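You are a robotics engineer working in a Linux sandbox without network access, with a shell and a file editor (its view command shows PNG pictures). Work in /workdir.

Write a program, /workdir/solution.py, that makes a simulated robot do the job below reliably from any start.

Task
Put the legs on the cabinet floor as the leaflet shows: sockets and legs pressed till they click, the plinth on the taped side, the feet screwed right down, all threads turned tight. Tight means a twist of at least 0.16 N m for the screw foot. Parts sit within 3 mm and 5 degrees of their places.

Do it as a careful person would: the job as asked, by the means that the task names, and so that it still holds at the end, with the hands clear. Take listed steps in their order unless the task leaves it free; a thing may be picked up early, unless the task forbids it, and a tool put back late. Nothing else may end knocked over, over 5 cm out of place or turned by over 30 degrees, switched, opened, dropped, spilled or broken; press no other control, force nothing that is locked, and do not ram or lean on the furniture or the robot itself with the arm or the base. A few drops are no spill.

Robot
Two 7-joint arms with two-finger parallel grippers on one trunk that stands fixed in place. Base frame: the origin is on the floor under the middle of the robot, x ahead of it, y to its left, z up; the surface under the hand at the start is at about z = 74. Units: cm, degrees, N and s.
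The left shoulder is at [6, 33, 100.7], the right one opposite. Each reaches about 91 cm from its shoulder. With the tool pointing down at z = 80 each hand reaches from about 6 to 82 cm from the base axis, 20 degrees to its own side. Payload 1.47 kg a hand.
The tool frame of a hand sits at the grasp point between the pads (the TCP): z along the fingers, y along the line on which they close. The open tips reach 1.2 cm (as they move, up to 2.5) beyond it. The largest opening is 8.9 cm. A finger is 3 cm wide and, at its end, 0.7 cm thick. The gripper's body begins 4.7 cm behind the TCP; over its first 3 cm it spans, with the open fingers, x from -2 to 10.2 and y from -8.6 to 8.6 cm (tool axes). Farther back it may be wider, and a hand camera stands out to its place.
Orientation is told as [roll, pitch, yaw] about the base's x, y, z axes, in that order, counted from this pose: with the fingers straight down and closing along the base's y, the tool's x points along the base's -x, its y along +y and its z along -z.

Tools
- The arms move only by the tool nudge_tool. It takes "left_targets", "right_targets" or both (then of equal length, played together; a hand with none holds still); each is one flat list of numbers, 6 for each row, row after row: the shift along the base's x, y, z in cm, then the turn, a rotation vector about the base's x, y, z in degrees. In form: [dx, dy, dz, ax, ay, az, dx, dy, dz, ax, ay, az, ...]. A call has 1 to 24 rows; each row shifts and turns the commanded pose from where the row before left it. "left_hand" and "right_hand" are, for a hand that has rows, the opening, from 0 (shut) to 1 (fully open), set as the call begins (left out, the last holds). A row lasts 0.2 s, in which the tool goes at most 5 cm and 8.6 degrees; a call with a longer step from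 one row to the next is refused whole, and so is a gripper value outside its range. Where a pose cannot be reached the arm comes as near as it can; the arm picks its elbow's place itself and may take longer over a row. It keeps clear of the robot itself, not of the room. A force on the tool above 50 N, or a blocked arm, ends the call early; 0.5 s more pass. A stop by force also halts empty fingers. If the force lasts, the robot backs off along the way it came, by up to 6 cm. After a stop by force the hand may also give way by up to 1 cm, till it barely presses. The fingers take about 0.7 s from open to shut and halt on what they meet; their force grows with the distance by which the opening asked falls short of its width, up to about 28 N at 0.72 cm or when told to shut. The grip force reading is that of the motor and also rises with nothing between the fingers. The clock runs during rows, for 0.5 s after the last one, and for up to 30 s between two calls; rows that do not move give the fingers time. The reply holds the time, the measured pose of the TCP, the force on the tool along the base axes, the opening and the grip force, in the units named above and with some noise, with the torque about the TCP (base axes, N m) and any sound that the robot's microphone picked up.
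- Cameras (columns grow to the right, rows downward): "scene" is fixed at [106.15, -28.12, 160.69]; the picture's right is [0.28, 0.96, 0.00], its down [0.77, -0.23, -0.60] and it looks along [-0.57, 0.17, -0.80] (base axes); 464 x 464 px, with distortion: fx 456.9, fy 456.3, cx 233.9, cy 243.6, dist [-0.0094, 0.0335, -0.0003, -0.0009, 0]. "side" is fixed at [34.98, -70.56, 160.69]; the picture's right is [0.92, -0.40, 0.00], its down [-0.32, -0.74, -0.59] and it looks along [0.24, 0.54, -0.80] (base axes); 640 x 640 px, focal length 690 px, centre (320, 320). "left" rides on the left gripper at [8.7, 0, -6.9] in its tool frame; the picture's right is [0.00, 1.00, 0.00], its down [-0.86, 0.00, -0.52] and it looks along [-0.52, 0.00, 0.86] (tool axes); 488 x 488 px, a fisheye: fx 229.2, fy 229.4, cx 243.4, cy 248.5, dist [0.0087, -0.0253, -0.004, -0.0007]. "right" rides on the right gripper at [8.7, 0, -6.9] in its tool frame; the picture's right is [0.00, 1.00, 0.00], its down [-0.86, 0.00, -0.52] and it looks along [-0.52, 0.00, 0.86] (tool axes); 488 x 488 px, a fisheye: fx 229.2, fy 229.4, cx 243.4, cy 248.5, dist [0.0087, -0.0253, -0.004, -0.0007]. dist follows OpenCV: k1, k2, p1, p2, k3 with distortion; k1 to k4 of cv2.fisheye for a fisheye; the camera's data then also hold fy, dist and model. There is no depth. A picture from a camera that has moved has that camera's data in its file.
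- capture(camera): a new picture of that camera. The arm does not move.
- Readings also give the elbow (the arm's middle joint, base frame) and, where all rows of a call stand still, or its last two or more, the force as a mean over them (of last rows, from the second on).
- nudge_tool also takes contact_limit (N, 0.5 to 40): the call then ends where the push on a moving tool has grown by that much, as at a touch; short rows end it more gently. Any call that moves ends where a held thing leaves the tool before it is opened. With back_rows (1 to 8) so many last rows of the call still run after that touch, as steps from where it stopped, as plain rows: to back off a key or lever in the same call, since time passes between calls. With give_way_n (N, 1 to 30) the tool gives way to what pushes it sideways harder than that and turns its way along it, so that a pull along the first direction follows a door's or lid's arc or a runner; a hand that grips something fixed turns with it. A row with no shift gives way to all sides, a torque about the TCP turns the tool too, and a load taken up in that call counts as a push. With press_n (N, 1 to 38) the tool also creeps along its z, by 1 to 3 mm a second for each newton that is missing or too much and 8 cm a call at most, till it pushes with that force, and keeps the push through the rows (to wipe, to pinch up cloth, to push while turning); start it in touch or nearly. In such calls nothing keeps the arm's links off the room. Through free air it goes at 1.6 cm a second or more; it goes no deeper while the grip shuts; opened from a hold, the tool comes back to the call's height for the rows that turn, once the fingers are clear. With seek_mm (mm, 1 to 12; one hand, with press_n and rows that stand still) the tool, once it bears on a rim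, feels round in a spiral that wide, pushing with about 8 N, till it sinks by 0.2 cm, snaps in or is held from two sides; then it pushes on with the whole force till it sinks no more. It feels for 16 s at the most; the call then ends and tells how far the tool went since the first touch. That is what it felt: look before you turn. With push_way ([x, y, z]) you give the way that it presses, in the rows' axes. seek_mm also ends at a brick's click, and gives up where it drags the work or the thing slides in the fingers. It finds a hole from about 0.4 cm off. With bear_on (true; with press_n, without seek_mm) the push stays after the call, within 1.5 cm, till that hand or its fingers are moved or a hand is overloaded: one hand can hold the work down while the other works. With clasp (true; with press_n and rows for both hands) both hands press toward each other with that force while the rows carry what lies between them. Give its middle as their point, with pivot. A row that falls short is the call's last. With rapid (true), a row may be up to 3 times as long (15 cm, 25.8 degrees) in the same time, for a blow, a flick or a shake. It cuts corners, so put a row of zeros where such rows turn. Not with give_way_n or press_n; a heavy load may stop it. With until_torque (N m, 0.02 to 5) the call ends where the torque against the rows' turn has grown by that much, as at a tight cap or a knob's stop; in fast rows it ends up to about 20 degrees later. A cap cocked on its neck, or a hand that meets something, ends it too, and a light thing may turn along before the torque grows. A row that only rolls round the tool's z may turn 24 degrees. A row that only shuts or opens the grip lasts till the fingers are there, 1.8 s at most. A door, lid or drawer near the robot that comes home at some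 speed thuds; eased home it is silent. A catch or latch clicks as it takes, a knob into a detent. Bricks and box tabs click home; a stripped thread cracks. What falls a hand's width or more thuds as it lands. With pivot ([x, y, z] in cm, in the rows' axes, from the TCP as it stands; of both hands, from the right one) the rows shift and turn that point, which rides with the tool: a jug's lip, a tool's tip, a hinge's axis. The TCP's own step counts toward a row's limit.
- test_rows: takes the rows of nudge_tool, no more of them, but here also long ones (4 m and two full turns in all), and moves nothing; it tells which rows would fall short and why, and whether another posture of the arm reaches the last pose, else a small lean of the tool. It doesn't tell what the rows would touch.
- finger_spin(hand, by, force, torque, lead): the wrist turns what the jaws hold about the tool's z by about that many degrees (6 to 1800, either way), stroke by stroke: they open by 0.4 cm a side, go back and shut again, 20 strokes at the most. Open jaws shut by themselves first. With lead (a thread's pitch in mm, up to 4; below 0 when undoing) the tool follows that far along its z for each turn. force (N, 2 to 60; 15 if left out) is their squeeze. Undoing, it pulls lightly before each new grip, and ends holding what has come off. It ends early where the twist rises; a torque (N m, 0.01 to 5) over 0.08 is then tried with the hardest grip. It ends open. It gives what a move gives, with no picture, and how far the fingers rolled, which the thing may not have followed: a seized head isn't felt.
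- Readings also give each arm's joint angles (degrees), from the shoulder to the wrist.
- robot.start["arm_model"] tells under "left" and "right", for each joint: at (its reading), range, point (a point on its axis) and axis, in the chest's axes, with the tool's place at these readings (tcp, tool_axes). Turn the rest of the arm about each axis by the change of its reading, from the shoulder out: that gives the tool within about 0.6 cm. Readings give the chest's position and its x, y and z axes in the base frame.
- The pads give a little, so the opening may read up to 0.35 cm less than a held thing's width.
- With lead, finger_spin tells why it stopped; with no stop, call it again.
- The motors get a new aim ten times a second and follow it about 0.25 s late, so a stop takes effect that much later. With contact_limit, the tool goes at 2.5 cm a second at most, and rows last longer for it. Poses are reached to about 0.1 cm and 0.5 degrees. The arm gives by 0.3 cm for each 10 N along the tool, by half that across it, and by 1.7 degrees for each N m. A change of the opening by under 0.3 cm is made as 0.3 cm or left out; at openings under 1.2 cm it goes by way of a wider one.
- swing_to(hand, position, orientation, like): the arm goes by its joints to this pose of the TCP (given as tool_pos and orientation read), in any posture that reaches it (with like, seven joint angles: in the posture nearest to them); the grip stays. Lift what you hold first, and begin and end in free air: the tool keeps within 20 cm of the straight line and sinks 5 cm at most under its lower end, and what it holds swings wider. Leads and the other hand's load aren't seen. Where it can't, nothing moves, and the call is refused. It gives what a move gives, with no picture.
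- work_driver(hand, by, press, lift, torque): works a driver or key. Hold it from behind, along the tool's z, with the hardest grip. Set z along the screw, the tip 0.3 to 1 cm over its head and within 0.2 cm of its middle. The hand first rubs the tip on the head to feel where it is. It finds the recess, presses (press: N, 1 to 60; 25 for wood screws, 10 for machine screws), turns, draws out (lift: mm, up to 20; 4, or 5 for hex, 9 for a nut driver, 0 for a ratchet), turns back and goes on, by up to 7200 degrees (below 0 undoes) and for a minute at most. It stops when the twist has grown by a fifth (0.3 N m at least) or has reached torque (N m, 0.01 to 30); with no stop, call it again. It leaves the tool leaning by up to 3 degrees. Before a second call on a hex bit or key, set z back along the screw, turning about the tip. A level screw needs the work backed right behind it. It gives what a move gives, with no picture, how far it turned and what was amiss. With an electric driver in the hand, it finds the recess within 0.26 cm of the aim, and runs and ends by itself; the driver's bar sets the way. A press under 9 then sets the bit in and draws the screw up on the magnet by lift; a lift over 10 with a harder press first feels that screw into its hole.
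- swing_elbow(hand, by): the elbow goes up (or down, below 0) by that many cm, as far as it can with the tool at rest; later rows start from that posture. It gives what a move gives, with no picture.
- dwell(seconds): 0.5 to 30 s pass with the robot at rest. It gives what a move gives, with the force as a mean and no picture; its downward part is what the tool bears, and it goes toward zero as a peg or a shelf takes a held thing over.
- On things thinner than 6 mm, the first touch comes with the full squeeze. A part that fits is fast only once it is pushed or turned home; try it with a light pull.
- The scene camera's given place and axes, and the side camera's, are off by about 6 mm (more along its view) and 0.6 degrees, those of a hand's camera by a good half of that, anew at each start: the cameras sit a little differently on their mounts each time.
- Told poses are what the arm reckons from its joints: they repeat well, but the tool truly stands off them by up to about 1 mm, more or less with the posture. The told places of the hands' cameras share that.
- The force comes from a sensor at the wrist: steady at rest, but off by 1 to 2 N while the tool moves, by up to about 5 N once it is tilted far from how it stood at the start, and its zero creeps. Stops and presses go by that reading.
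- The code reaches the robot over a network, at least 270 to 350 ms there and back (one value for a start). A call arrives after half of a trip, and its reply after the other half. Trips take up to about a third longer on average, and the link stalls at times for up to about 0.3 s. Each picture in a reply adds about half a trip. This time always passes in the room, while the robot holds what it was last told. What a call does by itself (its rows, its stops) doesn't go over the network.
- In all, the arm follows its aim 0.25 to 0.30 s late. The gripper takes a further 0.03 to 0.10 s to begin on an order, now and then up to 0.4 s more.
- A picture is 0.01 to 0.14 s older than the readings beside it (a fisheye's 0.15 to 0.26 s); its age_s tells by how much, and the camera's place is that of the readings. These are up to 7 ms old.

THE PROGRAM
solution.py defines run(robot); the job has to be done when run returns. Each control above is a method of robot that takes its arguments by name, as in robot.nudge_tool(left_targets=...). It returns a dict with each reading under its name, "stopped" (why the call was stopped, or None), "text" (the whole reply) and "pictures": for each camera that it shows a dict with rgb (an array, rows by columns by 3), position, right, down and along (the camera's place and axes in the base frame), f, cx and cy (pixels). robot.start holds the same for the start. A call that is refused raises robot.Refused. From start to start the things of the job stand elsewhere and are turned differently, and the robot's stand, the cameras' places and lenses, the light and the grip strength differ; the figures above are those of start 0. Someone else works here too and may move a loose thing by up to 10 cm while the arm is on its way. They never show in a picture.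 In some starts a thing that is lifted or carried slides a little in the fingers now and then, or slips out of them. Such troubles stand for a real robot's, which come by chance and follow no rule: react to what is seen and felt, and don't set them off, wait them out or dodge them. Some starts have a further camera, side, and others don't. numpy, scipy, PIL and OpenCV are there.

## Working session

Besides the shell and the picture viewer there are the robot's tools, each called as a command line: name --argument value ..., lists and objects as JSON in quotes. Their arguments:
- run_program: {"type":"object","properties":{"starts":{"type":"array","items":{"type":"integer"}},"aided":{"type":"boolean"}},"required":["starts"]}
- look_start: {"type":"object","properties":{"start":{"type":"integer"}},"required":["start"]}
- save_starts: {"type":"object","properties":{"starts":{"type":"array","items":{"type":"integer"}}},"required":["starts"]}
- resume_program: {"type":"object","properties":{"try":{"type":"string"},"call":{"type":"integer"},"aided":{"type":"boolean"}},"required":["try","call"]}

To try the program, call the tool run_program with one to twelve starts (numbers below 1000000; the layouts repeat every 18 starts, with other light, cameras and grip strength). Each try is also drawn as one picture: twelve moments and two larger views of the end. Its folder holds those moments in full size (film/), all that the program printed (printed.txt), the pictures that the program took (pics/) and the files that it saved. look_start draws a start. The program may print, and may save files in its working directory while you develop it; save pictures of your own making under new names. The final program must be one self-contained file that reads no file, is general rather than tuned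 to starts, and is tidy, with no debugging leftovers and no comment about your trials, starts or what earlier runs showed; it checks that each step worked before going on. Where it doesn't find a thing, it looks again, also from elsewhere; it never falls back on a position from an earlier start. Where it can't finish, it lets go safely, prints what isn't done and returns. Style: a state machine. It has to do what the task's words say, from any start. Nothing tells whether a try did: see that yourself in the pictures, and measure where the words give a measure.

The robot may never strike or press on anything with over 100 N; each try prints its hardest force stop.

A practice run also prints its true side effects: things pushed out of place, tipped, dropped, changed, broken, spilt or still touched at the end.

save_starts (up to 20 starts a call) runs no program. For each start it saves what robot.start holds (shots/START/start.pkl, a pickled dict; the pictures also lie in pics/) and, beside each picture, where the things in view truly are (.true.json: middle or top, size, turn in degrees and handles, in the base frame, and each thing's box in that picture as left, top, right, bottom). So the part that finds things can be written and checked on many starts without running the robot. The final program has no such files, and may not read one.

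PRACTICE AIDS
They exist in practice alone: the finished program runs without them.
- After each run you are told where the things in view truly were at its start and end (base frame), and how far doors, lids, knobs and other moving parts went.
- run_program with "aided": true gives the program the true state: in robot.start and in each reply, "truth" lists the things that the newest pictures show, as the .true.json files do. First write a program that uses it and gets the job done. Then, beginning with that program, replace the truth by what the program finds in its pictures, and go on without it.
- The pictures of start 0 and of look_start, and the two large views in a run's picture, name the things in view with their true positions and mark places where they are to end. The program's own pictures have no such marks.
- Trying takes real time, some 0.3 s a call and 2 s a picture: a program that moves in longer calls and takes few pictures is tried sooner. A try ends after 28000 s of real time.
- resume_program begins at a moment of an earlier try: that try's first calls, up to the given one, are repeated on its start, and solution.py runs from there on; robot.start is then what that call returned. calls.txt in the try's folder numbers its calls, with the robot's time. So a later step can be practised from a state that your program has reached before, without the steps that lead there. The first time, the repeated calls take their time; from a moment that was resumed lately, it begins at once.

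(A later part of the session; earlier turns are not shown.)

```bash
cd /workdir/dev; cat src/10_geometry.py src/20_models.py
```

```text
"""Puts the legs on a cabinet floor: sockets, legs, plinth and screw feet.

Lengths are in cm and angles in radians, except where they go to or come from
the robot.  A pose is a 4 x 4 matrix in the base frame.
"""
import itertools
import math
from dataclasses import dataclass, replace
from functools import cached_property, lru_cache

import cv2
import numpy as np
from scipy import ndimage
from scipy.optimize import linear_sum_assignment
from scipy.spatial.transform import Rotation

# --------------------------------------------------------------------------
# Geometry
# --------------------------------------------------------------------------

X, Y, Z = np.eye(3)
DEG = math.pi / 180


def pose_of(place=(0, 0, 0), axes=None):
    pose = np.eye(4)
    pose[:3, 3] = place
    if axes is not None:
        pose[:3, :3] = axes
    return pose


def turn(vector):
    return Rotation.from_rotvec(vector).as_matrix()


def turn_between(start, end):
    """The rotation vector, in base axes, that takes one pose's axes to another's."""
    return Rotation.from_matrix(end[:3, :3] @ start[:3, :3].T).as_rotvec()


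def flat_pose(x, y, z, yaw):
    return pose_of((x, y, z), turn(Z * yaw))


def yaw_of(pose):
    return math.atan2(pose[1, 0], pose[0, 0])


def wrap(angle, period=2 * math.pi):
    return (angle + period / 2) % period - period / 2


def unit(vector):
    return vector / (np.linalg.norm(vector, axis=-1, keepdims=True) + 1e-12)


def inverse(pose):
    return pose_of(-pose[:3, :3].T @ pose[:3, 3], pose[:3, :3].T)


def carry(pose, points):
    return np.asarray(points, float) @ pose[:3, :3].T + pose[:3, 3]


def shifted(pose, shift):
    return pose_of(pose[:3, 3] + shift, pose[:3, :3])


def turned(pose, vector, about):
    """The pose turned by a rotation vector about a point."""
    return pose_of(about, turn(vector)) @ pose_of(-np.asarray(about, float)) @ pose


def tilt_of(axis):
    """The shortest rotation vector that takes the vertical to this axis."""
    normal = np.cross(Z, axis)
    if np.linalg.norm(normal) < 1e-9:
        normal = X
    return unit(normal) * math.acos(np.clip(axis[2], -1, 1))


def gap(a, b):
    """The horizontal distance between two poses."""
    return float(np.linalg.norm(a[:2, 3] - b[:2, 3]))


def ring(count):
    angles = (np.arange(count) + 0.5) * 2 * math.pi / count
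    return np.stack([np.cos(angles), np.sin(angles), 0 * angles], axis=1)


class Shape:
    """A box, or the upright cylinder inscribed in it, at a pose."""

    def __init__(self, low, high, is_round=False, pose=None):
        self.low, self.high = np.array(low, float), np.array(high, float)
        self.middle, self.half = (self.low + self.high) / 2, (self.high - self.low) / 2
        self.is_round = is_round
        self.pose = np.eye(4) if pose is None else pose
        self.into = inverse(self.pose)
        self.centre, self.radius = carry(self.pose, self.middle), math.hypot(*self.half)

    def at(self, pose):
        return Shape(self.low, self.high, self.is_round, pose @ self.pose)

    def grown(self, margin):
        return Shape(self.low - margin, self.high + margin, self.is_round, self.pose)

    def distance(self, points):
        """Signed distance of points from the surface."""
        local = np.abs(carry(self.into, points) - self.middle)
        if self.is_round:
            radial = np.hypot(local[..., 0], local[..., 1]) - self.half[0]
            out = np.stack([radial, local[..., 2] - self.half[2]], axis=-1)
        else:
            out = local - self.half
        return np.linalg.norm(np.maximum(out, 0), axis=-1) + np.minimum(out.max(axis=-1), 0)

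    def blocks(self, eye, points, reach=1.0):
        """Whether the rays from the eye meet the shape within reach times the way to the points."""
        start = carry(self.into, eye) - self.middle
        way = (points - eye) @ self.into[:3, :3].T
        way = np.where(np.abs(way) < 1e-9, 1e-9, way)
        one, other = (-self.half - start) / way, (self.half - start) / way
        enter = np.minimum(one, other).max(axis=-1)
        leave = np.maximum(one, other).min(axis=-1)
        if self.is_round:
            square = (way[..., :2] ** 2).sum(axis=-1)
            nearest = -(way[..., :2] @ start[:2]) / square
            spread = nearest ** 2 - (start[:2] @ start[:2] - self.half[0] ** 2) / square
            root = np.sqrt(np.maximum(spread, 0))
            enter, leave = np.maximum(enter, nearest - root), np.minimum(leave, nearest + root)
        return (enter < leave) & (leave > 0) & (enter < reach)


def cylinder(radius, bottom, top, x=0.0, y=0.0):
    return Shape((x - radius, y - radius, bottom), (x + radius, y + radius, top), True)


def blocked(shapes, eye, points, reach=1.0):
    """Whether the rays from the eye meet any of the shapes within reach times the way to the points."""
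    hidden = np.zeros(points.shape[:-1], bool)
    for shape in shapes:
        hidden |= shape.blocks(eye, points, reach)
    return hidden


def near_sight(shapes, eye, target, radius):
    """Those of the shapes that may hide something within the radius of the target."""
    way = target - eye
    centres = np.array([shape.centre for shape in shapes]).reshape(-1, 3) - eye
    misses = np.linalg.norm(centres - np.clip(centres @ way / (way @ way), 0, 1)[:, None] * way, axis=1)
    return [shape for shape, miss in zip(shapes, misses) if miss < shape.radius + radius]


def skin(shapes, step):
    """Points on the surfaces of the shapes, about a step apart."""
    found = []
    for shape in shapes:
        lines = [np.linspace(-half, half, max(2, math.ceil(2 * half / step) + 1)) for half in shape.half]
        grid = np.stack(np.meshgrid(*lines, indexing="ij"), axis=-1).reshape(-1, 3)
        grid = grid[(np.abs(grid) > shape.half - 1e-6).any(axis=1)]
        if shape.is_round:
            squeeze = np.abs(grid[:, :2]).max(axis=1) / (np.hypot(grid[:, 0], grid[:, 1]) + 1e-9)
            grid[:, :2] *= squeeze[:, None]
        found.append(carry(shape.pose, grid + shape.middle))
    return np.concatenate(found)


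def clearance(shapes, points, enough=3.0):
    """The least distance to the shapes, up to enough, over the last axis of points."""
    listed = points.reshape(-1, 3)
    least = np.full(len(listed), enough)
    for shape in shapes:
        spread = np.abs(shape.pose[:3, :3]) @ shape.half + enough
        near = np.flatnonzero(listed[:, 2] < shape.centre[2] + spread[2])
        near = near[(np.abs(listed[near] - shape.centre) < spread).all(axis=1)]
        least[near] = np.minimum(least[near], shape.distance(listed[near]))
    return least.reshape(points.shape[:-1]).min(axis=-1)


def carry_all(poses, points):
    return np.einsum("nij,kj->nki", poses[:, :3, :3], points) + poses[:, None, :3, 3]
# --------------------------------------------------------------------------
# What the things and the gripper look like
# --------------------------------------------------------------------------

TABLE_TOP = 74.0
PANEL_TOP = TABLE_TOP + 1.8
BOARD_TOP = TABLE_TOP + 2.4


@dataclass(eq=False)
class Edge:
    """Points of a border.  The look is a colour channel and 1 if that is higher outside, else -1."""
    points: np.ndarray
    along: np.ndarray
    outward: np.ndarray
    look: tuple

    def facing(self, eye):
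        """The part of an edge drawn on a face whose face is turned toward the eye."""
        return self.only((np.cross(self.outward, self.along) * unit(eye - self.points)).sum(axis=1) > 0.45)

    def only(self, keep):
        return Edge(self.points[keep], self.along[keep], self.outward[keep], self.look)


DARK, DIM, GREY = ("glow", 1), ("light", 1), ("warmth", 1)
PALE, HOLE, ORANGE = ("pale", -1), ("pale", 1), ("orange", -1)


def circle_edge(middle, radius, look, count=16):
    return Edge(ring(count) * radius + middle, np.cross(Z, ring(count)), ring(count), look)


def groove_edges(radius, height, look, count=20):
    rim = ring(count)
    return [Edge(rim * radius + Z * (height + 0.08 * side), np.cross(Z, rim) * -side, np.tile(Z * side, (count, 1)), look)
            for side in (1, -1)]


def rectangle_edge(middle, length, width, look, step=1.5):
    rows = []
    for out, half, span in ((X, length / 2, width), (Y, width / 2, length), (-X, length / 2, width), (-Y, width / 2, length)):
        along, count = np.cross(Z, out), max(2, round(span / step))
        rows += [(middle + out * half + along * span * ((index + 0.5) / count - 0.5), along, out)
                 for index in range(count)]
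    return Edge(*map(np.array, zip(*rows)), look)


@dataclass(eq=False)
class Kind:
    """A sort of thing: its solids, the look of their outlines and the edges on its upper faces."""
    name: str
    shapes: list
    looks: list
    edges: list


@dataclass(eq=False)
class Thing:
    kind: Kind
    pose: np.ndarray

    @property
    def shapes(self):
        return [shape.at(self.pose) for shape in self.kind.shapes]

    @property
    def middle(self):
        return carry(self.pose, self.kind.shapes[0].centre)


def shapes_of(things):
    return [shape for thing in things for shape in thing.shapes]


# The panel's frame lies on its top, with the tape toward -y.  The first two sites are the taped ones.
SITES = [(-9.5, -7.5), (9.5, -7.5), (-9.5, 8.5), (9.5, 8.5)]
PEG_SPACING = 1.6
TAPE_MIDDLE, TAPE_SIZE = (0.0, -11.2), (12.3, 3.3)
HOLES = [(x + side * PEG_SPACING, y) for x, y in SITES for side in (1, -1)]
PANEL = Kind(
    "panel", [Shape((-14, -13.5, -1.8), (14, 13.5, 0))], [],
    [rectangle_edge((0, 0, 0), 28, 27, PALE)] + [circle_edge((x, y, 0), 0.52, HOLE, 10) for x, y in HOLES])

# The round parts stand on their origin, with z up as they are fitted.
SOCKET_HEIGHT, LEG_HEIGHT, FOOT_HEIGHT = 2.8, 7.8, 3.2
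LEG_RADIUS, GROOVE_HEIGHT = 1.45, 2.75
THREAD_PITCH, THREAD_LENGTH = 0.2, 1.2
PEG_LENGTH, RIB_CREST = 1.1, ((2.1, 0, 1.0), (2.5, 0, 0.5))
SOCKET = Kind(
    "socket",
    [cylinder(1.96, 0, SOCKET_HEIGHT - 0.18), cylinder(2.88, 0, 0.35), cylinder(1.82, 0, SOCKET_HEIGHT),
     cylinder(0.48, -PEG_LENGTH, 0, PEG_SPACING), cylinder(0.48, -PEG_LENGTH, 0, -PEG_SPACING)],
    [DARK] * 5, [circle_edge((0, 0, SOCKET_HEIGHT - 0.15), 1.47, DIM)])
LEG = Kind(
    "leg", [cylinder(1.43, 0.22, LEG_HEIGHT - 0.22), cylinder(1.25, 0, LEG_HEIGHT)],
    [GREY] * 2, [circle_edge((0, 0, LEG_HEIGHT), 0.9, DIM)] + groove_edges(1.43, GROOVE_HEIGHT, DIM))
FOOT = Kind(
    "foot", [cylinder(2.36, 2.0, FOOT_HEIGHT - 0.18), cylinder(0.8, 0, 2.0), cylinder(2.2, 2.0, FOOT_HEIGHT)],
    [DARK] * 3, [])

# The plinth stands on its origin, with x along it and the rings toward +y.
PLINTH_HEIGHT, RING_OFFSET, RING_BOTTOM, RING_TOP = 6.8, 4.45, 4.0, 5.0
PLINTH = Kind(
    "plinth",
    [Shape((-14, -0.8, 0), (14, 0.8, PLINTH_HEIGHT))]
    + [cylinder(1.92, RING_BOTTOM, RING_TOP, x, RING_OFFSET) for x, _ in SITES[:2]]
    + [Shape((x - 0.8, 0.8, RING_BOTTOM), (x + 0.8, RING_OFFSET - 1.7, RING_TOP)) for x, _ in SITES[:2]],
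    [PALE, ORANGE, ORANGE], [])

# Where each kind of part belongs on the panel.
SEAT_HEIGHTS = {SOCKET: 0.0, LEG: 0.4, FOOT: 6.55}
SEATS = {kind: [pose_of((x, y, height)) for x, y in SITES] for kind, height in SEAT_HEIGHTS.items()}
SEATS[PLINTH] = [pose_of((0, SITES[0][1] - RING_OFFSET, 0))]

# A board's frame lies on its top, with x along the rows of slots in which the parts come.
BOARD = Kind("board", [Shape((-15, -10.5, -2.4), (15, 10.5, 0))], [], [])
SLOT_DEPTHS = {SOCKET: 0.0, LEG: 1.0, FOOT: 1.7, PLINTH: 0.0}
SLOT_ROW = (-11.1, -3.7, 3.7, 11.1)
BOARD_SLOTS = ([(SOCKET, x, 4.8) for x in SLOT_ROW] + [(LEG, x, -6.0) for x in SLOT_ROW],
               [(FOOT, x, 6.2) for x in SLOT_ROW] + [(PLINTH, 0, -6.45)])

# The leaflet's frame lies at the middle of its lower edge, with x pointing behind it.
LEAFLET_LENGTH, LEAFLET_SLOPE = 29.7, 63 * DEG
LEAFLET = Kind(
    "leaflet",
    [Shape((0, -21, -0.4), (LEAFLET_LENGTH, 21, 0), pose=pose_of(axes=turn(-Y * LEAFLET_SLOPE))),
     Shape((0, -21, 0), (19.3, 21, 0.4))], [PALE, PALE], [])

TABLE = Shape((0, -200, 0), (200, 200, TABLE_TOP))

DOWNWARD = np.diag([-1.0, 1.0, -1.0])
WIDEST = 8.88
CAMERA = pose_of((8.7, 0, -6.9), np.array([[0, 1, 0], [-0.856, 0, -0.517], [-0.517, 0, 0.856]]).T)


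def tip_length(width):
    """How far the fingertips reach beyond the TCP."""
    return float(np.interp(width, (0, 1.5, 3.0, 4.0, 5.3, 7.1, 8.9), (2.42, 2.48, 2.48, 2.4, 2.2, 1.83, 1.22)))


def finger_shapes(width):
    tip, inner = tip_length(width), width / 2
    bands = ((inner, inner + 0.75, tip - 1.6, tip), (inner, inner + 1.3, tip - 4.0, tip - 1.6),
             (inner * 0.6, inner + 2.6, tip - 5.4, tip - 3.4), (0, inner + 4.2, -7.7, tip - 5.4))
    return [Shape((-1.5, min(side * near, side * far), back), (1.5, max(side * near, side * far), front))
            for near, far, back, front in bands for side in (1, -1)]


PALM = [Shape((-2.0, -5.6, -7.7), (2.0, 5.6, -4.7)), Shape((-3.0, -6.4, -11), (3.0, 6.4, -7.7))]
WRIST = [Shape((-3.9, -6.4, -15), (3.9, 6.4, -11)), cylinder(5.2, -30, -15),
         Shape((-8.5, -2.5, -19), (-3.5, 2.5, -12)), Shape((3.9, -1, -15), (9, 1, -10)),
         Shape((-1.9, -1.9, -3.6), (1.9, 1.9, 0), pose=CAMERA)]


@lru_cache(maxsize=None)
def finger_points(width):
    return skin(finger_shapes(width)[:4], 0.8)


@lru_cache(maxsize=None)
def body_points(width):
    return np.concatenate([skin(finger_shapes(width)[4:] + PALM, 1.9), skin(WRIST, 2.8)])
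```

```bash
cd /workdir/dev; cat src/30_camera.py
```

```text
# --------------------------------------------------------------------------
# Pictures, and fitting a thing's edges to them
# --------------------------------------------------------------------------

WOOD = np.array([1.22, 1.0, 0.77])
CHANNELS = {"light": (0.33, 0.34, 0.33), "warm": (1, 0, -1), "glow": (1.32, 0, -0.79),
            "pale": (-1.2, 0, 1.9), "orange": (1.6, -1.95, 0)}


def ramp(values, low, high):
    return np.clip((values - low) / (high - low), 0, 1)


def flat_grid(xs, ys, z):
    xs, ys = np.meshgrid(xs, ys, indexing="ij")
    return np.stack([xs, ys, np.full_like(xs, z)], axis=-1)


class Camera:
    """What has been learnt about a hand's camera: its true place on its mount and its colour cast."""

    def __init__(self):
        self.mount = np.eye(4)
        self.gains = None


class View:
    """A hand camera's picture, with its colours scaled so that the table reads as WOOD."""

    def __init__(self, picture, camera, screens):
        self.picture, self.camera = picture, camera
        self.told = pose_of(picture["position"], np.array([picture[name] for name in ("right", "down", "along")]).T)
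        self.focus = np.array([picture["f"], picture.get("fy", picture["f"])])
        self.centre = np.array([picture["cx"], picture["cy"]])
        self.rgb = cv2.GaussianBlur(picture["rgb"].astype(np.float32), (0, 0), 0.7)
        self.is_open = self.shows_none_of([shape.grown(0.15) for shape in screens])
        self.balance()
        self.channels = {name: self.rgb @ np.float32(mix) for name, mix in CHANNELS.items()}
        self.warmth = self.channels["warmth"] = self.channels["warm"] / (self.channels["light"] + 0.1)

    @property
    def pose(self):
        return self.told @ self.camera.mount

    @property
    def eye(self):
        return self.pose[:3, 3]

    def spread(self, angle):
        """How far from the picture's centre a ray at this angle lands, in focal lengths."""
        bends = self.picture.get("dist", (0, 0))
        if self.picture.get("model") == "fisheye":
            return angle * np.polyval(np.r_[bends[::-1], 1], angle ** 2)
        slope = np.tan(angle)
        return slope * (1 + bends[0] * slope ** 2 + bends[1] * slope ** 4)

    def project(self, points):
        local = carry(inverse(self.pose), points)
        radius = np.hypot(local[..., 0], local[..., 1]) + 1e-9
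        spread = self.spread(np.minimum(np.arctan2(radius, local[..., 2]), 1.3))
        return self.centre + self.focus * local[..., :2] * (spread / radius)[..., None]

    def shows_none_of(self, shapes):
        """A mask of the pixels within the lens's circle whose rays miss all these shapes."""
        height, width = self.rgb.shape[:2]
        slopes = (flat_grid(np.arange(1.0, width, 3), np.arange(1.0, height, 3), 0)[..., :2] - self.centre) / self.focus
        spread = np.linalg.norm(slopes, axis=-1, keepdims=True)
        angles = np.linspace(0, 1.3, 131)
        angle = np.interp(spread, self.spread(angles), angles)
        rays = carry(self.pose, np.concatenate([unit(slopes) * np.sin(angle), np.cos(angle)], axis=-1))
        mask = (spread[..., 0] * self.focus[0] < 0.48 * width) & ~blocked(shapes, self.eye, rays, np.inf)
        mask = np.kron(mask.T, np.ones((3, 3), bool))
        mask = np.pad(mask, (0, 3))[:height, :width]
        mask[[0, -1]] = mask[:, [0, -1]] = False
        return mask

    def balance(self):
        camera = self.camera
        pixels = self.project(flat_grid(np.arange(42.0, 90), np.arange(-60.0, 45), TABLE_TOP))
        colours = self.pick(self.rgb, pixels[self.pick(self.is_open, pixels)]) + 1
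        if camera.gains is None:
            warmth = np.log(colours[:, 0] / colours[:, 2])
            camera.gains = WOOD / np.median(colours[warmth > np.percentile(warmth, 45)], axis=0)
        colours = colours * camera.gains
        is_wood = np.abs(np.log(colours[:, 0] / colours[:, 2] * WOOD[2] / WOOD[0])) < 0.12
        if is_wood.sum() > 100:
            camera.gains = camera.gains / np.median(colours[is_wood, 1])
        self.rgb *= np.float32(camera.gains)

    @staticmethod
    def pick(image, pixels):
        columns, rows = np.moveaxis(pixels.round().astype(int), -1, 0)
        return image[rows.clip(0, image.shape[0] - 1), columns.clip(0, image.shape[1] - 1)]

    def read(self, name, pixels):
        return ndimage.map_coordinates(self.channels[name], [pixels[..., 1], pixels[..., 0]], order=1, mode="nearest")

    def steps(self, look, lines):
        """The steps of colour along lines that cross an edge outward.

        Black plastic may shine lighter than wood in the shade, but it is never as warm.
        Grey plastic is a little bluer than the white panel, and may be lighter or darker than it.
        """
        values = self.read(look[0], lines) * look[1]
        steps = values[:, 4:] - values[:, :-4]
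        if look is DARK:
            warmth = self.read("warmth", lines)
            return np.maximum(steps, 0.6 * (warmth[:, 4:] - warmth[:, :-4]))
        if look is GREY:
            light = np.log(self.read("light", lines) + 0.2)
            on_wood = values[:, len(values[0]) // 2:].max(axis=1, keepdims=True) > 0.22
            return np.where(on_wood, steps, 1.5 * steps + 0.3 * np.abs(light[:, 4:] - light[:, :-4]))
        return steps

    def sees(self, points, shapes=()):
        return self.pick(self.is_open, self.project(points)) & ~blocked(shapes, self.eye, points, 0.99)

    def greyness(self, panel):
        """How much each pixel looks like the grey and black plastic of the small parts.

        On the panel that is much darker than the white, or a little bluer, which shadows are not.
        """
        light, is_dim = self.channels["light"], ramp(self.channels["light"], 2.0, 1.6)
        on_panel = self.is_open & ~self.shows_none_of([panel.shapes[0].grown(0.3)])
        if on_panel.sum() > 200:
            shade, blue = light / np.median(light[on_panel]), np.median(self.warmth[on_panel]) - self.warmth
            on_white = np.maximum(ramp(shade, 0.5, 0.35), ramp(blue, 0.02, 0.05) * ramp(shade, 1.15, 1.0))
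            is_dim = np.where(on_panel, on_white, is_dim)
        return ramp(self.warmth, 0.26, 0.14) * ramp(self.warmth, -0.5, -0.35) * is_dim

    @cached_property
    def whiteness(self):
        """From 1 on white or taped faces to -1 on wood; 0 where it is too dark to tell."""
        return (2 * ramp(self.warmth, 0.28, 0.14) - 1) * ramp(self.channels["light"], 0.3, 0.6)


def mean_over(views, images, points, masks=None, doubt=0.2):
    """The mean of the views' images at the points, drawn toward zero where few views show them."""
    total, count = np.zeros(points.shape[:-1]), np.full(points.shape[:-1], doubt)
    for view, image, mask in zip(views, images, masks or [view.is_open for view in views]):
        pixels = view.project(points)
        weight = view.pick(mask, pixels) * (25 / np.maximum(np.linalg.norm(points - view.eye, axis=-1), 25)) ** 2
        total += weight * view.pick(image, pixels)
        count += weight
    return total / count


def creases(shape, eye):
    """Points and directions of the lines on a shape that may form its outline."""
    half = shape.half
    if shape.is_round:
        count = int(np.clip(10 * half[0], 8, 24))
        rim = ring(count)
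        points, along = [rim * half[0] + Z * half[2] * side for side in (1, -1)], [np.cross(Z, rim)] * 2
        start = carry(shape.into, eye) - shape.middle
        away, steps = math.hypot(start[0], start[1]), round(half[2] * 3)
        for side in (1, -1) if away > half[0] and steps else ():
            angle = math.atan2(start[1], start[0]) + side * math.acos(half[0] / away)
            heights = ((np.arange(steps) + 0.5) / steps * 2 - 1) * half[2]
            points.append(turn(Z * angle) @ X * half[0] + heights[:, None] * Z)
            along.append(np.tile(Z, (steps, 1)))
    else:
        points, along = [], []
        for axis, way in enumerate((X, Y, Z)):
            steps = max(1, round(half[axis] * 1.3))
            line = ((np.arange(steps) + 0.5) / steps * 2 - 1)[:, None] * way * half
            for corner in ((0, 1, 1), (0, 1, -1), (0, -1, 1), (0, -1, -1)):
                points.append(line + np.roll(corner, axis) * half)
                along.append(np.tile(way, (steps, 1)))
    return carry(shape.pose, np.concatenate(points) + shape.middle), np.concatenate(along) @ shape.pose[:3, :3].T


def edges_in_view(thing, view, others):
    """The parts of a thing's outline and of the edges on it that the view should show."""
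    kind, eye = thing.kind, carry(inverse(thing.pose), view.eye)
    others = near_sight(others, view.eye, thing.middle, kind.shapes[0].radius + 2)
    edges = [edge.facing(eye) for edge in kind.edges]
    for shape, look in zip(kind.shapes, kind.looks):
        points, along = creases(shape, eye)
        outward = unit(np.cross(along, points - eye))
        outward *= np.sign(((points - shape.centre) * outward).sum(axis=1))[:, None]
        edges.append(Edge(points, along, outward, look).only(
            ~blocked(kind.shapes, eye, points + 0.04 * outward, np.inf)))
    shown = [edge.only(view.sees(carry(thing.pose, edge.points + 0.2 * edge.outward), others)) for edge in edges]
    return [edge for edge in shown if len(edge.points)]


class Match:
    """Where one view shows steps of colour near a thing's edges."""

    def __init__(self, thing, view, edges, reach):
        self.thing, self.view = thing, view
        self.points, along, outward = (
            np.concatenate([getattr(edge, name) for edge in edges]) for name in ("points", "along", "outward"))
        pixels = self.pixels()
        self.normals = unit(view.project(carry(thing.pose, self.points + 0.05 * along)) - pixels)[:, ::-1] * (1, -1)
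        beside = view.project(carry(thing.pose, self.points + 0.05 * outward)) - pixels
        self.normals *= np.sign((beside * self.normals).sum(axis=1))[:, None]
        self.scale = view.focus[0] / np.linalg.norm(carry(thing.pose, self.points) - view.eye, axis=1)
        spans = np.clip(reach * self.scale, 2.0, 30)[:, None]
        offsets = np.arange(-math.ceil(spans.max()) - 1.5, math.ceil(spans.max()) + 1.6, 0.5)
        lines = pixels[:, None] + offsets[:, None] * self.normals[:, None]
        cuts = np.cumsum([len(edge.points) for edge in edges])[:-1]
        steps = np.concatenate([view.steps(edge.look, part) for edge, part in zip(edges, np.split(lines, cuts))])
        before, step, after, offsets = steps[:, :-2], steps[:, 1:-1], steps[:, 2:], offsets[3:-3]
        usable = (step >= before) & (step > after) & (np.abs(offsets) <= spans) & view.pick(view.is_open, lines[:, 3:-3])
        best = (np.arange(len(pixels)), np.argmax(usable * step * (1 - 0.6 * (offsets / spans) ** 2), axis=1))
        shift = (before - after)[best] / np.minimum((before + after - 2 * step)[best], -1e-6)
        self.found = pixels + (offsets[best[1]] + np.clip(shift, -1, 1) / 4)[:, None] * self.normals
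        self.weights = usable[best] * ramp(step[best], 0.03, 0.12)

    def pixels(self):
        return self.view.project(carry(self.thing.pose, self.points))

    def misses(self):
        return ((self.pixels() - self.found) * self.normals).sum(axis=1)


def matches_of(things, views, others, reach):
    matches = []
    for thing, view in itertools.product(things, views):
        edges = edges_in_view(thing, view, list(others) + shapes_of(t for t in things if t is not thing))
        if edges:
            matches.append(Match(thing, view, edges, reach))
    return matches


def agreement(things, views, others=()):
    """The share of the things' edges that the views show where they should be."""
    matches = matches_of(things, views, others, 0.2)
    hits = sum((match.weights * ramp(np.abs(match.misses()) - 0.05 * match.scale, 1.6, 0.6)).sum() for match in matches)
    return hits / max(sum(len(match.points) for match in matches), 16)


def adjust(apply, slack, things, views, others, reach):
    """Finds the values for apply, of about the size of slack, that lay the things' edges on the views' edges."""
    values, free = np.zeros(len(slack)), np.flatnonzero(slack)
    for stage in (reach, reach * 0.6, reach * 0.35, min(reach * 0.2, 0.2), 0.12):
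        matches = matches_of(things, views, others, stage)
        if not matches:
            break

        def misses(trial):
            apply(trial)
            return np.concatenate([match.misses() for match in matches])

        weights = np.concatenate([match.weights for match in matches])
        widths = np.maximum(np.concatenate([match.scale for match in matches]) * stage * 0.4, 0.7)
        now = misses(values)
        slopes = np.stack([(misses(values + slack * (np.arange(len(slack)) == index) * 0.01) - now) / 0.01
                           for index in free], axis=1)
        known, change = values[free] / slack[free], np.zeros(len(free))
        for _ in range(5):
            trust = weights / (1 + ((now + slopes @ change) / widths) ** 2) / (2 * widths) ** 2
            change = -np.linalg.solve(slopes.T @ (slopes * trust[:, None]) + np.eye(len(free)),
                                      slopes.T @ (trust * now) + known)
        values[free] += change * slack[free]
        apply(values)


def moved(pose, values, about, axes=np.eye(3)):
    return shifted(turned(pose, axes @ values[3:6], about), axes @ values[:3])


def fit(things, views, others, slack, reach=1.0, axes=np.eye(3)):
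    """Moves the things as one onto their edges in the views, along and about the axes.  Gives the agreement."""
    starts, middle = [thing.pose for thing in things], things[0].middle

    def apply(values):
        motion = moved(np.eye(4), values, middle, axes)
        for thing, start in zip(things, starts):
            thing.pose = motion @ start

    adjust(apply, np.array(slack, float), things, views, others, reach)
    return agreement(things, views, others)


def calibrate(cameras, panel, views, others):
    """Finds how the cameras truly sit on their mounts, from views of the panel from all round."""
    start, middle = panel.pose, panel.middle

    def apply(values):
        panel.pose = moved(start, values, middle)
        for camera, own in zip(cameras, values[6:].reshape(-1, 6)):
            camera.mount = pose_of(own[:3], turn(own[3:]))

    slack = np.array([2, 2, 0.02, 0, 0, 0.1] + ([0.4] * 3 + [0.5 * DEG] * 3) * len(cameras))
    adjust(apply, slack, [panel], views, others, 1.2)
```

```bash
cd /workdir/dev; cat src/40_finding.py
```

```text
# --------------------------------------------------------------------------
# Finding the things
# --------------------------------------------------------------------------

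CELL = 0.5
AREA_X, AREA_Y = np.arange(26, 112, CELL), np.arange(-80, 70, CELL)
ON_SURFACE, ANYHOW = (1.5, 1.5, 0, 0, 0, 0.2), (1.5, 1.5, 1.0, 0.3, 0.3, 0.3)


def peaks(scores, floor, spacing):
    """The indices of a map's local maxima, best first."""
    found = np.argwhere((scores == ndimage.maximum_filter(scores, round(2 * spacing / CELL) + 1)) & (scores > floor))
    kept = []
    for index in sorted(map(tuple, found), key=lambda index: -scores[index]):
        if all(math.dist(index, other) * CELL > spacing for other in kept):
            kept.append(index)
    return kept


def panel_places(views, floor):
    """For each white square of the panel's size with wood round it, the four poses that the panel may have there."""
    white = mean_over(views, [view.whiteness for view in views], flat_grid(AREA_X, AREA_Y, PANEL_TOP))
    offsets = flat_grid(*[np.arange(-23, 23.1, CELL)] * 2, 0)
    yaws, scores = np.arange(0, 90, 4) * DEG, []
    for yaw in yaws:
        outside = np.abs(offsets @ turn(Z * yaw)).max(axis=-1) - 13.75
        inner, outer = np.abs(outside + 1.5) < 1.25, np.abs(outside - 1.5) < 1.25
        kernel = inner / inner.sum() - outer / outer.sum() + 0.5 * (outside < 0) / (outside < 0).sum()
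        scores.append(cv2.filter2D(white, -1, kernel, borderType=cv2.BORDER_CONSTANT))
    return [[flat_pose(AREA_X[i], AREA_Y[j], PANEL_TOP, yaws[np.argmax(np.array(scores)[:, i, j])] + quarter * 90 * DEG)
             for quarter in range(4)] for i, j in peaks(np.max(scores, axis=0), floor, 6)[:3]]


def find_panel(views):
    """The panel, turned as its blue tape tells."""
    tape = flat_grid(np.linspace(-0.45, 0.45, 15) * TAPE_SIZE[0], np.linspace(-0.4, 0.4, 7) * TAPE_SIZE[1], 0)
    blues, found = [ramp(view.warmth, -0.3, -0.5) for view in views], []
    for poses in panel_places(views, 0.9):
        blue = [mean_over(views, blues, carry(pose, tape + (*TAPE_MIDDLE, 0))).mean() for pose in poses]
        if max(blue) > 0.06:
            panel = Thing(PANEL, poses[np.argmax(blue)])
            found.append((fit([panel], views, [], ON_SURFACE, 1.2), panel))
    return best_of(found, 0.45)


def masks_of(views, shapes):
    return [view.is_open & view.shows_none_of([shape.grown(0.3) for shape in shapes]) for view in views]


def find_leaflet(views, panel):
    """The leaflet: a pale sheet whose lower edge ends on both sides, with wood before it."""
    white = mean_over(views, [view.whiteness for view in views], flat_grid(AREA_X, AREA_Y, TABLE_TOP),
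                      masks_of(views, panel.shapes))
    offsets = flat_grid(*[np.arange(-27, 27.1, CELL)] * 2, 0)
    yaws, scores = np.arange(-60, 61, 3) * DEG, []
    for yaw in yaws:
        behind, aside = np.moveaxis(offsets @ turn(Z * yaw), -1, 0)[:2]
        sheet, before = [(np.abs(behind - middle) < 1.5) & (np.abs(aside) < 20) for middle in (2, -2)]
        ends = (np.abs(behind - 1) < 1) & (np.abs(np.abs(aside) - 24) < 2)
        kernel = sheet / sheet.sum() - 0.5 * before / before.sum() - 0.5 * ends / ends.sum()
        scores.append(cv2.filter2D(white, -1, kernel, borderType=cv2.BORDER_CONSTANT))
    found = []
    for i, j in peaks(np.max(scores, axis=0), 0.9, 8)[:3]:
        yaw = yaws[np.argmax([score[i, j] for score in scores])]
        leaflet = Thing(LEAFLET, flat_pose(AREA_X[i], AREA_Y[j], TABLE_TOP, yaw))
        found.append((fit([leaflet], views, panel.shapes, ON_SURFACE, 2.0), leaflet))
    return best_of(found, 0.2)


def best_of(found, floor):
    score, thing = max(found, key=lambda entry: entry[0], default=(0, None))
    return thing if score > floor else None


def plinths_by_rings(views, others, heights, tilts, slack):
    """Plinths fitted to the pairs of orange rings at these heights, from these tilts, each with its agreement."""
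    oranges = [ramp(view.warmth, 0.65, 0.85) for view in views]
    radius = np.linalg.norm(flat_grid(*[np.arange(-3, 3.1, CELL)] * 2, 0), axis=-1)
    kernel = (np.abs(radius - 1.75) < 0.4) * 1.0
    scores = np.array([cv2.filter2D(mean_over(views, oranges, flat_grid(AREA_X, AREA_Y, z)), -1, kernel / kernel.sum())
                       for z in heights])
    rings = [np.array((AREA_X[i], AREA_Y[j], heights[np.argmax(scores[:, i, j])]))
             for i, j in peaks(scores.max(axis=0), 0.1, 5)[:4]]
    found = []
    for (one, other), tilt in itertools.product(itertools.permutations(rings, 2), tilts):
        if abs(math.dist(one, other) - math.dist(*SITES[:2])) < 2.5:
            along = unit(other - one)
            across = unit(np.cross(Z, along))
            axes = np.array([along, across, np.cross(along, across)]).T @ turn(X * tilt * DEG)
            plinth = Thing(PLINTH, pose_of((one + other) / 2, axes) @ pose_of((0, -RING_OFFSET, -RING_BOTTOM)))
            found.append((fit([plinth], views, others, slack, 1.5), plinth))
    return found


def find_plinth(views, others):
    """The plinth: standing or, where that fits badly, tipped."""
    found = plinths_by_rings(views, others, [BOARD_TOP + RING_BOTTOM], [0], (1.5, 1.5, 0.7, 0, 0, 0.2))
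    if not best_of(found, 0.7):
        tipped = plinths_by_rings(views, others, TABLE_TOP + np.arange(1.0, 13), range(-60, 41, 25), ANYHOW)
        found += [(score - 0.05, plinth) for score, plinth in tipped]
    return best_of(found, 0.45)


@dataclass(eq=False)
class Rest:
    """A way for a part to rest on a level surface at the origin, with the yaws that look different."""
    kind: Kind
    pose: np.ndarray
    yaws: np.ndarray
    in_slot: bool = False

    @cached_property
    def probes(self):
        """For each yaw, points within the part and points in the air round it."""
        shapes = Thing(self.kind, self.pose).shapes
        inner = skin([shape.grown(-min(0.35, shape.half.min())) for shape in shapes[:2]], 1.1)
        outer = skin([shape.grown(1.1) for shape in shapes[:2]], 1.4)
        outer = outer[(clearance(shapes, outer[:, None]) > 0.9) & (outer[:, 2] > 0.4)]
        turns = np.array([flat_pose(0, 0, 0, yaw) for yaw in self.yaws])
        return carry_all(turns, inner[inner[:, 2] > 0]), carry_all(turns, outer)


@dataclass(eq=False)
class Guess:
    """A part that may be resting on a floor, with how well it fills the grey space and agrees with the edges."""
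    filling: float
    rest: Rest
    floor: float
    part: Thing
    agreement: float = 0.0

    def fit(self, views, others, slack, doubt=0.0):
        ground = Shape((0, -200, 0), (200, 200, self.floor))
        self.agreement = fit([self.part], views, others + [ground], slack, 0.7) - doubt


def resting(kind, tilt, turns=1, roll=0):
    part = Thing(kind, pose_of(axes=turn(Y * tilt * DEG) @ turn(Z * roll * DEG)))
    lowest = skin(part.shapes, 0.3)[:, 2].min()
    return Rest(kind, shifted(part.pose, -np.r_[part.middle[:2], lowest]), np.arange(turns) * 15 * DEG)


STOP_RESTS = {SOCKET: [resting(SOCKET, 24, 24, 90)], LEG: [resting(LEG, 0), resting(LEG, 90, 12)],
              FOOT: [resting(FOOT, 50, 24)], PLINTH: [resting(PLINTH, 0, 24)]}
RESTS = ([Rest(kind, pose_of(-Z * SLOT_DEPTHS[kind]), np.zeros(1), True) for kind in (SOCKET, LEG, FOOT)]
         + [resting(SOCKET, 0), resting(SOCKET, 110, 24), resting(SOCKET, 180), resting(FOOT, 0), resting(FOOT, 180)]
         + STOP_RESTS[SOCKET] + STOP_RESTS[LEG] + STOP_RESTS[FOOT])
LEANING = [resting(kind, tilt, 24, 90 * (kind is SOCKET)) for kind, tilts in (
    (SOCKET, (45, 70, 145)), (LEG, (20, 45, 70)), (FOOT, (22, 90, 120, 150))) for tilt in tilts]


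def nearest_views(views, point, count):
    seeing = [view for view in views if view.sees(point[None])[0]]
    return sorted(seeing, key=lambda view: math.dist(view.eye, point))[:count]


def guesses_at(spot, grey_at, rests, floors):
    """For each rest and floor, the part near a spot that best fills the space that is grey in all views."""
    across, heights = np.arange(-7.5, 7.6, CELL), np.arange(TABLE_TOP, TABLE_TOP + 12.5, CELL)
    cells = np.stack([flat_grid(spot[0] + across, spot[1] + across, z) for z in heights], axis=2)
    solid = grey_at(cells) ** 3
    shifts = flat_grid(*[np.arange(-2, 2.1, CELL)] * 2, 0).reshape(-1, 3)

    def filled(points, floor):
        index = ((points[:, None] + shifts[:, None] + (*spot, floor) - cells[0, 0, 0]) / CELL).round().astype(int)
        return solid[tuple(np.moveaxis(index.clip(0, np.array(solid.shape) - 1), -1, 0))].mean(axis=-1)

    guesses = []
    for rest, floor in itertools.product(rests, floors):
        if floor == BOARD_TOP or not rest.in_slot:
            scores = filled(rest.probes[0], floor) - filled(rest.probes[1], floor) + 0.1 * rest.in_slot
            yaw, shift = np.unravel_index(np.argmax(scores), scores.shape)
            pose = flat_pose(*(shifts[shift] + (*spot, floor)), rest.yaws[yaw]) @ rest.pose
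            guesses.append(Guess(scores.max(), rest, floor, Thing(rest.kind, pose)))
    return sorted(guesses, key=lambda guess: -guess.filling)


def likeliest(guesses, count):
    """Up to so many of each kind, of the guesses that fill the grey space well."""
    good = [guess for guess in guesses if guess.filling > max(0.35, guesses[0].filling - 0.25)]
    return [guess for kind in (SOCKET, LEG, FOOT) for guess in [one for one in good if one.part.kind is kind][:count]]


def part_at(spot, grey_at, floors, kinds, views, others):
    """The part that best explains a grey spot: at rest on one of the floors or, where that fits badly, leaning."""
    rests, leaning = ([rest for rest in choice if rest.kind in kinds] for choice in (RESTS, LEANING))
    found = likeliest(guesses_at(spot, grey_at, rests, floors), 3)
    for guess in found:
        guess.fit(views, others, ON_SURFACE if abs(guess.part.pose[2, 2]) < 0.99 else ON_SURFACE[:5] + (0,))
    if found and max(guess.agreement for guess in found) < 0.88:
        guesses = guesses_at(spot, grey_at, rests + leaning, TABLE_TOP + np.arange(7.0))
        firsts = {guess.rest: guess for guess in reversed(guesses)}.values()
        for guess in likeliest([guess for guess in guesses if guess in firsts], 6):
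            guess.fit(views, others, ANYHOW, 0.12)
            found.append(guess)
    best = best_of([(guess.filling + guess.agreement, guess) for guess in found], 0.95)
    return best and best.part


def groove_darkness(leg, views, others):
    """How much darker the leg is where its groove should be than beside that."""
    darker = []
    for view in views:
        rim = ring(24) * LEG_RADIUS
        facing = (rim * unit(carry(inverse(leg.pose), view.eye) - Z * GROOVE_HEIGHT)).sum(axis=1) > 0.5 * LEG_RADIUS
        bands = carry(leg.pose, rim[facing] + (GROOVE_HEIGHT + np.arange(-0.8, 0.81, 0.1))[:, None, None] * Z)
        shown = view.sees(bands[8], others)
        if shown.sum() > 2:
            light = view.read("light", view.project(bands[:, shown])).mean(axis=1)
            darker.append(1 - light[5:12].min() / np.median(light))
    return np.mean(darker) if darker else 0.0


def settle_ends(leg, views, others):
    """Turns a lying leg's pose end for end if the groove is at the other end."""
    other = Thing(LEG, turned(leg.pose, leg.pose[:3, 1] * math.pi, leg.middle))
    if groove_darkness(other, views, others) > groove_darkness(leg, views, others):
        leg.pose = other.pose


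def settle_faces(foot, views, others):
    """Turns a foot's pose over if the plain face of its disc is taken to be up and is not, or the other way round."""
    up, disc = foot.pose[:3, 2] * np.sign(foot.pose[2, 2]), np.concatenate([ring(12) * size for size in (0.4, 0.9, 1.4)])
    face, gradients = foot.middle + 0.7 * up + disc @ foot.pose[:3, :3].T, disc + Z
    lights = [np.log(view.read("light", view.project(face)) + 0.2) for view in views
              if unit(view.eye - foot.middle) @ up > 0.5 and view.sees(face, others).all()]
    blotches = [np.std(light - gradients @ np.linalg.pinv(gradients) @ light) for light in lights]
    if blotches and (np.median(blotches) < 0.11) != (foot.pose[2, 2] > 0):
        foot.pose = turned(foot.pose, foot.pose[:3, 1] * math.pi, foot.middle)
        fit([foot], views, others, ANYHOW, 0.7)


def settle_pegs(socket, views, before):
    """Turns a socket that stands on its pegs by its ribs, starting from the turn of the nearest socket known before."""
    known = min((part for part in before if part.kind is SOCKET), default=socket,
                key=lambda part: math.dist(part.middle, socket.middle))
    socket.pose = flat_pose(*socket.pose[:3, 3], yaw_of(known.pose))
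    align_by_ribs(socket, views, 44)


def align_by_ribs(socket, views, span):
    """Turns a socket about its axis, by span degrees at most, to where its ribs show as bright streaks."""
    turns = np.array([flat_pose(0, 0, 0, angle * DEG) for angle in range(360)])
    points = carry(socket.pose, carry_all(turns, np.linspace(*RIB_CREST, 6)))
    streaks = np.zeros(360)
    for view in views:
        light = np.log(view.read("light", view.project(points)) + 0.1)
        ridge = light - np.maximum(np.roll(light, 7, axis=0), np.roll(light, -7, axis=0))
        streaks += np.maximum((ridge * ~blocked(socket.shapes[:1], view.eye, points, 0.99)).mean(axis=1), 0)
    streaks = ndimage.gaussian_filter1d(streaks.reshape(4, 90).sum(axis=0), 1.5, mode="wrap")[45 - span:46 + span]
    if streaks.max() > 0.1:
        socket.pose = socket.pose @ flat_pose(0, 0, 0, (np.argmax(streaks) - span) * DEG)


def fit_in_hand(part, tool, view, others, has_touched):
    """Fits a held part to the view.  It may have slid down; a touch may have pushed it up or swivelled it."""
    steady, loose = (0.12, 0.12, 0.1, 0, 0.005, 0), (0.4, 0.12, 0.4, 0, 0.15, 0)
    trials = [(0, steady, 0.3, 0)] + [(drop, steady, 0.3, 0.12) for drop in (0.45, 0.85, 1.25)]
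    trials += [(drop, loose, 1.0, 0.1) for drop in ((0,) if part.kind is PLINTH else (0, -0.7))] * has_touched
    found = []
    for drop, slack, reach, doubt in trials:
        trial = Thing(part.kind, shifted(part.pose, -Z * drop))
        found.append((fit([trial], [view], others, slack, reach, tool[:3, :3]) - doubt, trial))
    part.pose = best_of(found, -1).pose
    if part.kind is SOCKET:
        align_by_ribs(part, [view], 12)


def find_parts(views, panel, known, kinds):
    """The loose sockets, legs and feet that the views show, apart from the known things."""
    masks = masks_of(views, shapes_of(thing for thing in known if thing.kind not in (PANEL, BOARD)))
    greys = [view.greyness(panel) for view in views]

    def grey_at(points):
        return mean_over(views, greys, points, masks, 0.05)

    layers = [flat_grid(AREA_X, AREA_Y, TABLE_TOP + height) for height in (1.4, 3.2, 5.0)]
    grey = np.max([ndimage.gaussian_filter(grey_at(layer), 1.5) for layer in layers], axis=0)
    wood = mean_over(views, [ramp(view.whiteness, 0, -0.5) for view in views], layers[0], masks)
    off_panel = panel.shapes[0].distance(flat_grid(AREA_X, AREA_Y, PANEL_TOP))
    on_table = (ndimage.uniform_filter(wood, 25) > 0.3) | (off_panel < 1)
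    parts = []
    for i, j in peaks(ndimage.gaussian_filter(grey, 1) * on_table, 0.55, 2.0)[:60]:
        if clearance(shapes_of(parts), np.array([layer[i, j] for layer in layers])) < 1:
            continue
        floors = [PANEL_TOP] * int(off_panel[i, j] < 1) + [TABLE_TOP, BOARD_TOP] * int(off_panel[i, j] > 0.01)
        near = nearest_views(views, layers[1][i, j], 6)
        part = part_at((AREA_X[i], AREA_Y[j]), grey_at, floors, kinds, near, shapes_of(known + parts))
        if part and clearance(shapes_of(parts), part.middle[None]) > 0.8:
            parts.append(part)
    for part in parts:
        near, others = nearest_views(views, part.middle, 6), shapes_of(one for one in known + parts if one is not part)
        if part.kind is LEG and abs(part.pose[2, 2]) < 0.9:
            settle_ends(part, near, others)
        elif part.kind is FOOT and abs(part.pose[2, 2]) > 0.4:
            settle_faces(part, near, others)
    return parts


def is_in_slot(part):
    return part.pose[2, 2] > 0.99 and abs(part.pose[2, 3] + SLOT_DEPTHS[part.kind] - BOARD_TOP) < 0.3


def find_board(slots, parts, before):
    """The board's pose that puts most of these parts into slots and, of such, lies nearest to its pose before."""
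    pairs = [(np.array((x, y, 0.0)), np.r_[part.pose[:2, 3], BOARD_TOP])
             for kind, x, y in slots for part in parts if part.kind is kind and is_in_slot(part)]
    if not pairs:
        return before
    own, seen = map(np.array, zip(*pairs))

    def laid(chosen):
        spokes, rays = own[chosen] - own[chosen].mean(axis=0), seen[chosen] - seen[chosen].mean(axis=0)
        yaw = math.atan2(np.cross(spokes, rays)[:, 2].sum(), (spokes * rays).sum())
        axes = before.pose[:3, :3] if before and len(spokes) == 1 else turn(Z * yaw)
        return pose_of(seen[chosen].mean(axis=0) - axes @ own[chosen].mean(axis=0), axes)

    found = []
    for chosen in itertools.combinations_with_replacement(range(len(pairs)), 2):
        fitting = np.linalg.norm(carry(laid(sorted(set(chosen))), own) - seen, axis=1) < 0.7
        if fitting[list(chosen)].all():
            pose = laid(fitting)
            shift = gap(pose, before.pose) + 10 * np.linalg.norm(turn_between(pose, before.pose)) if before else 0
            found.append((fitting.sum() - shift / 100, Thing(BOARD, pose)))
    return best_of(found, 0.5)
```

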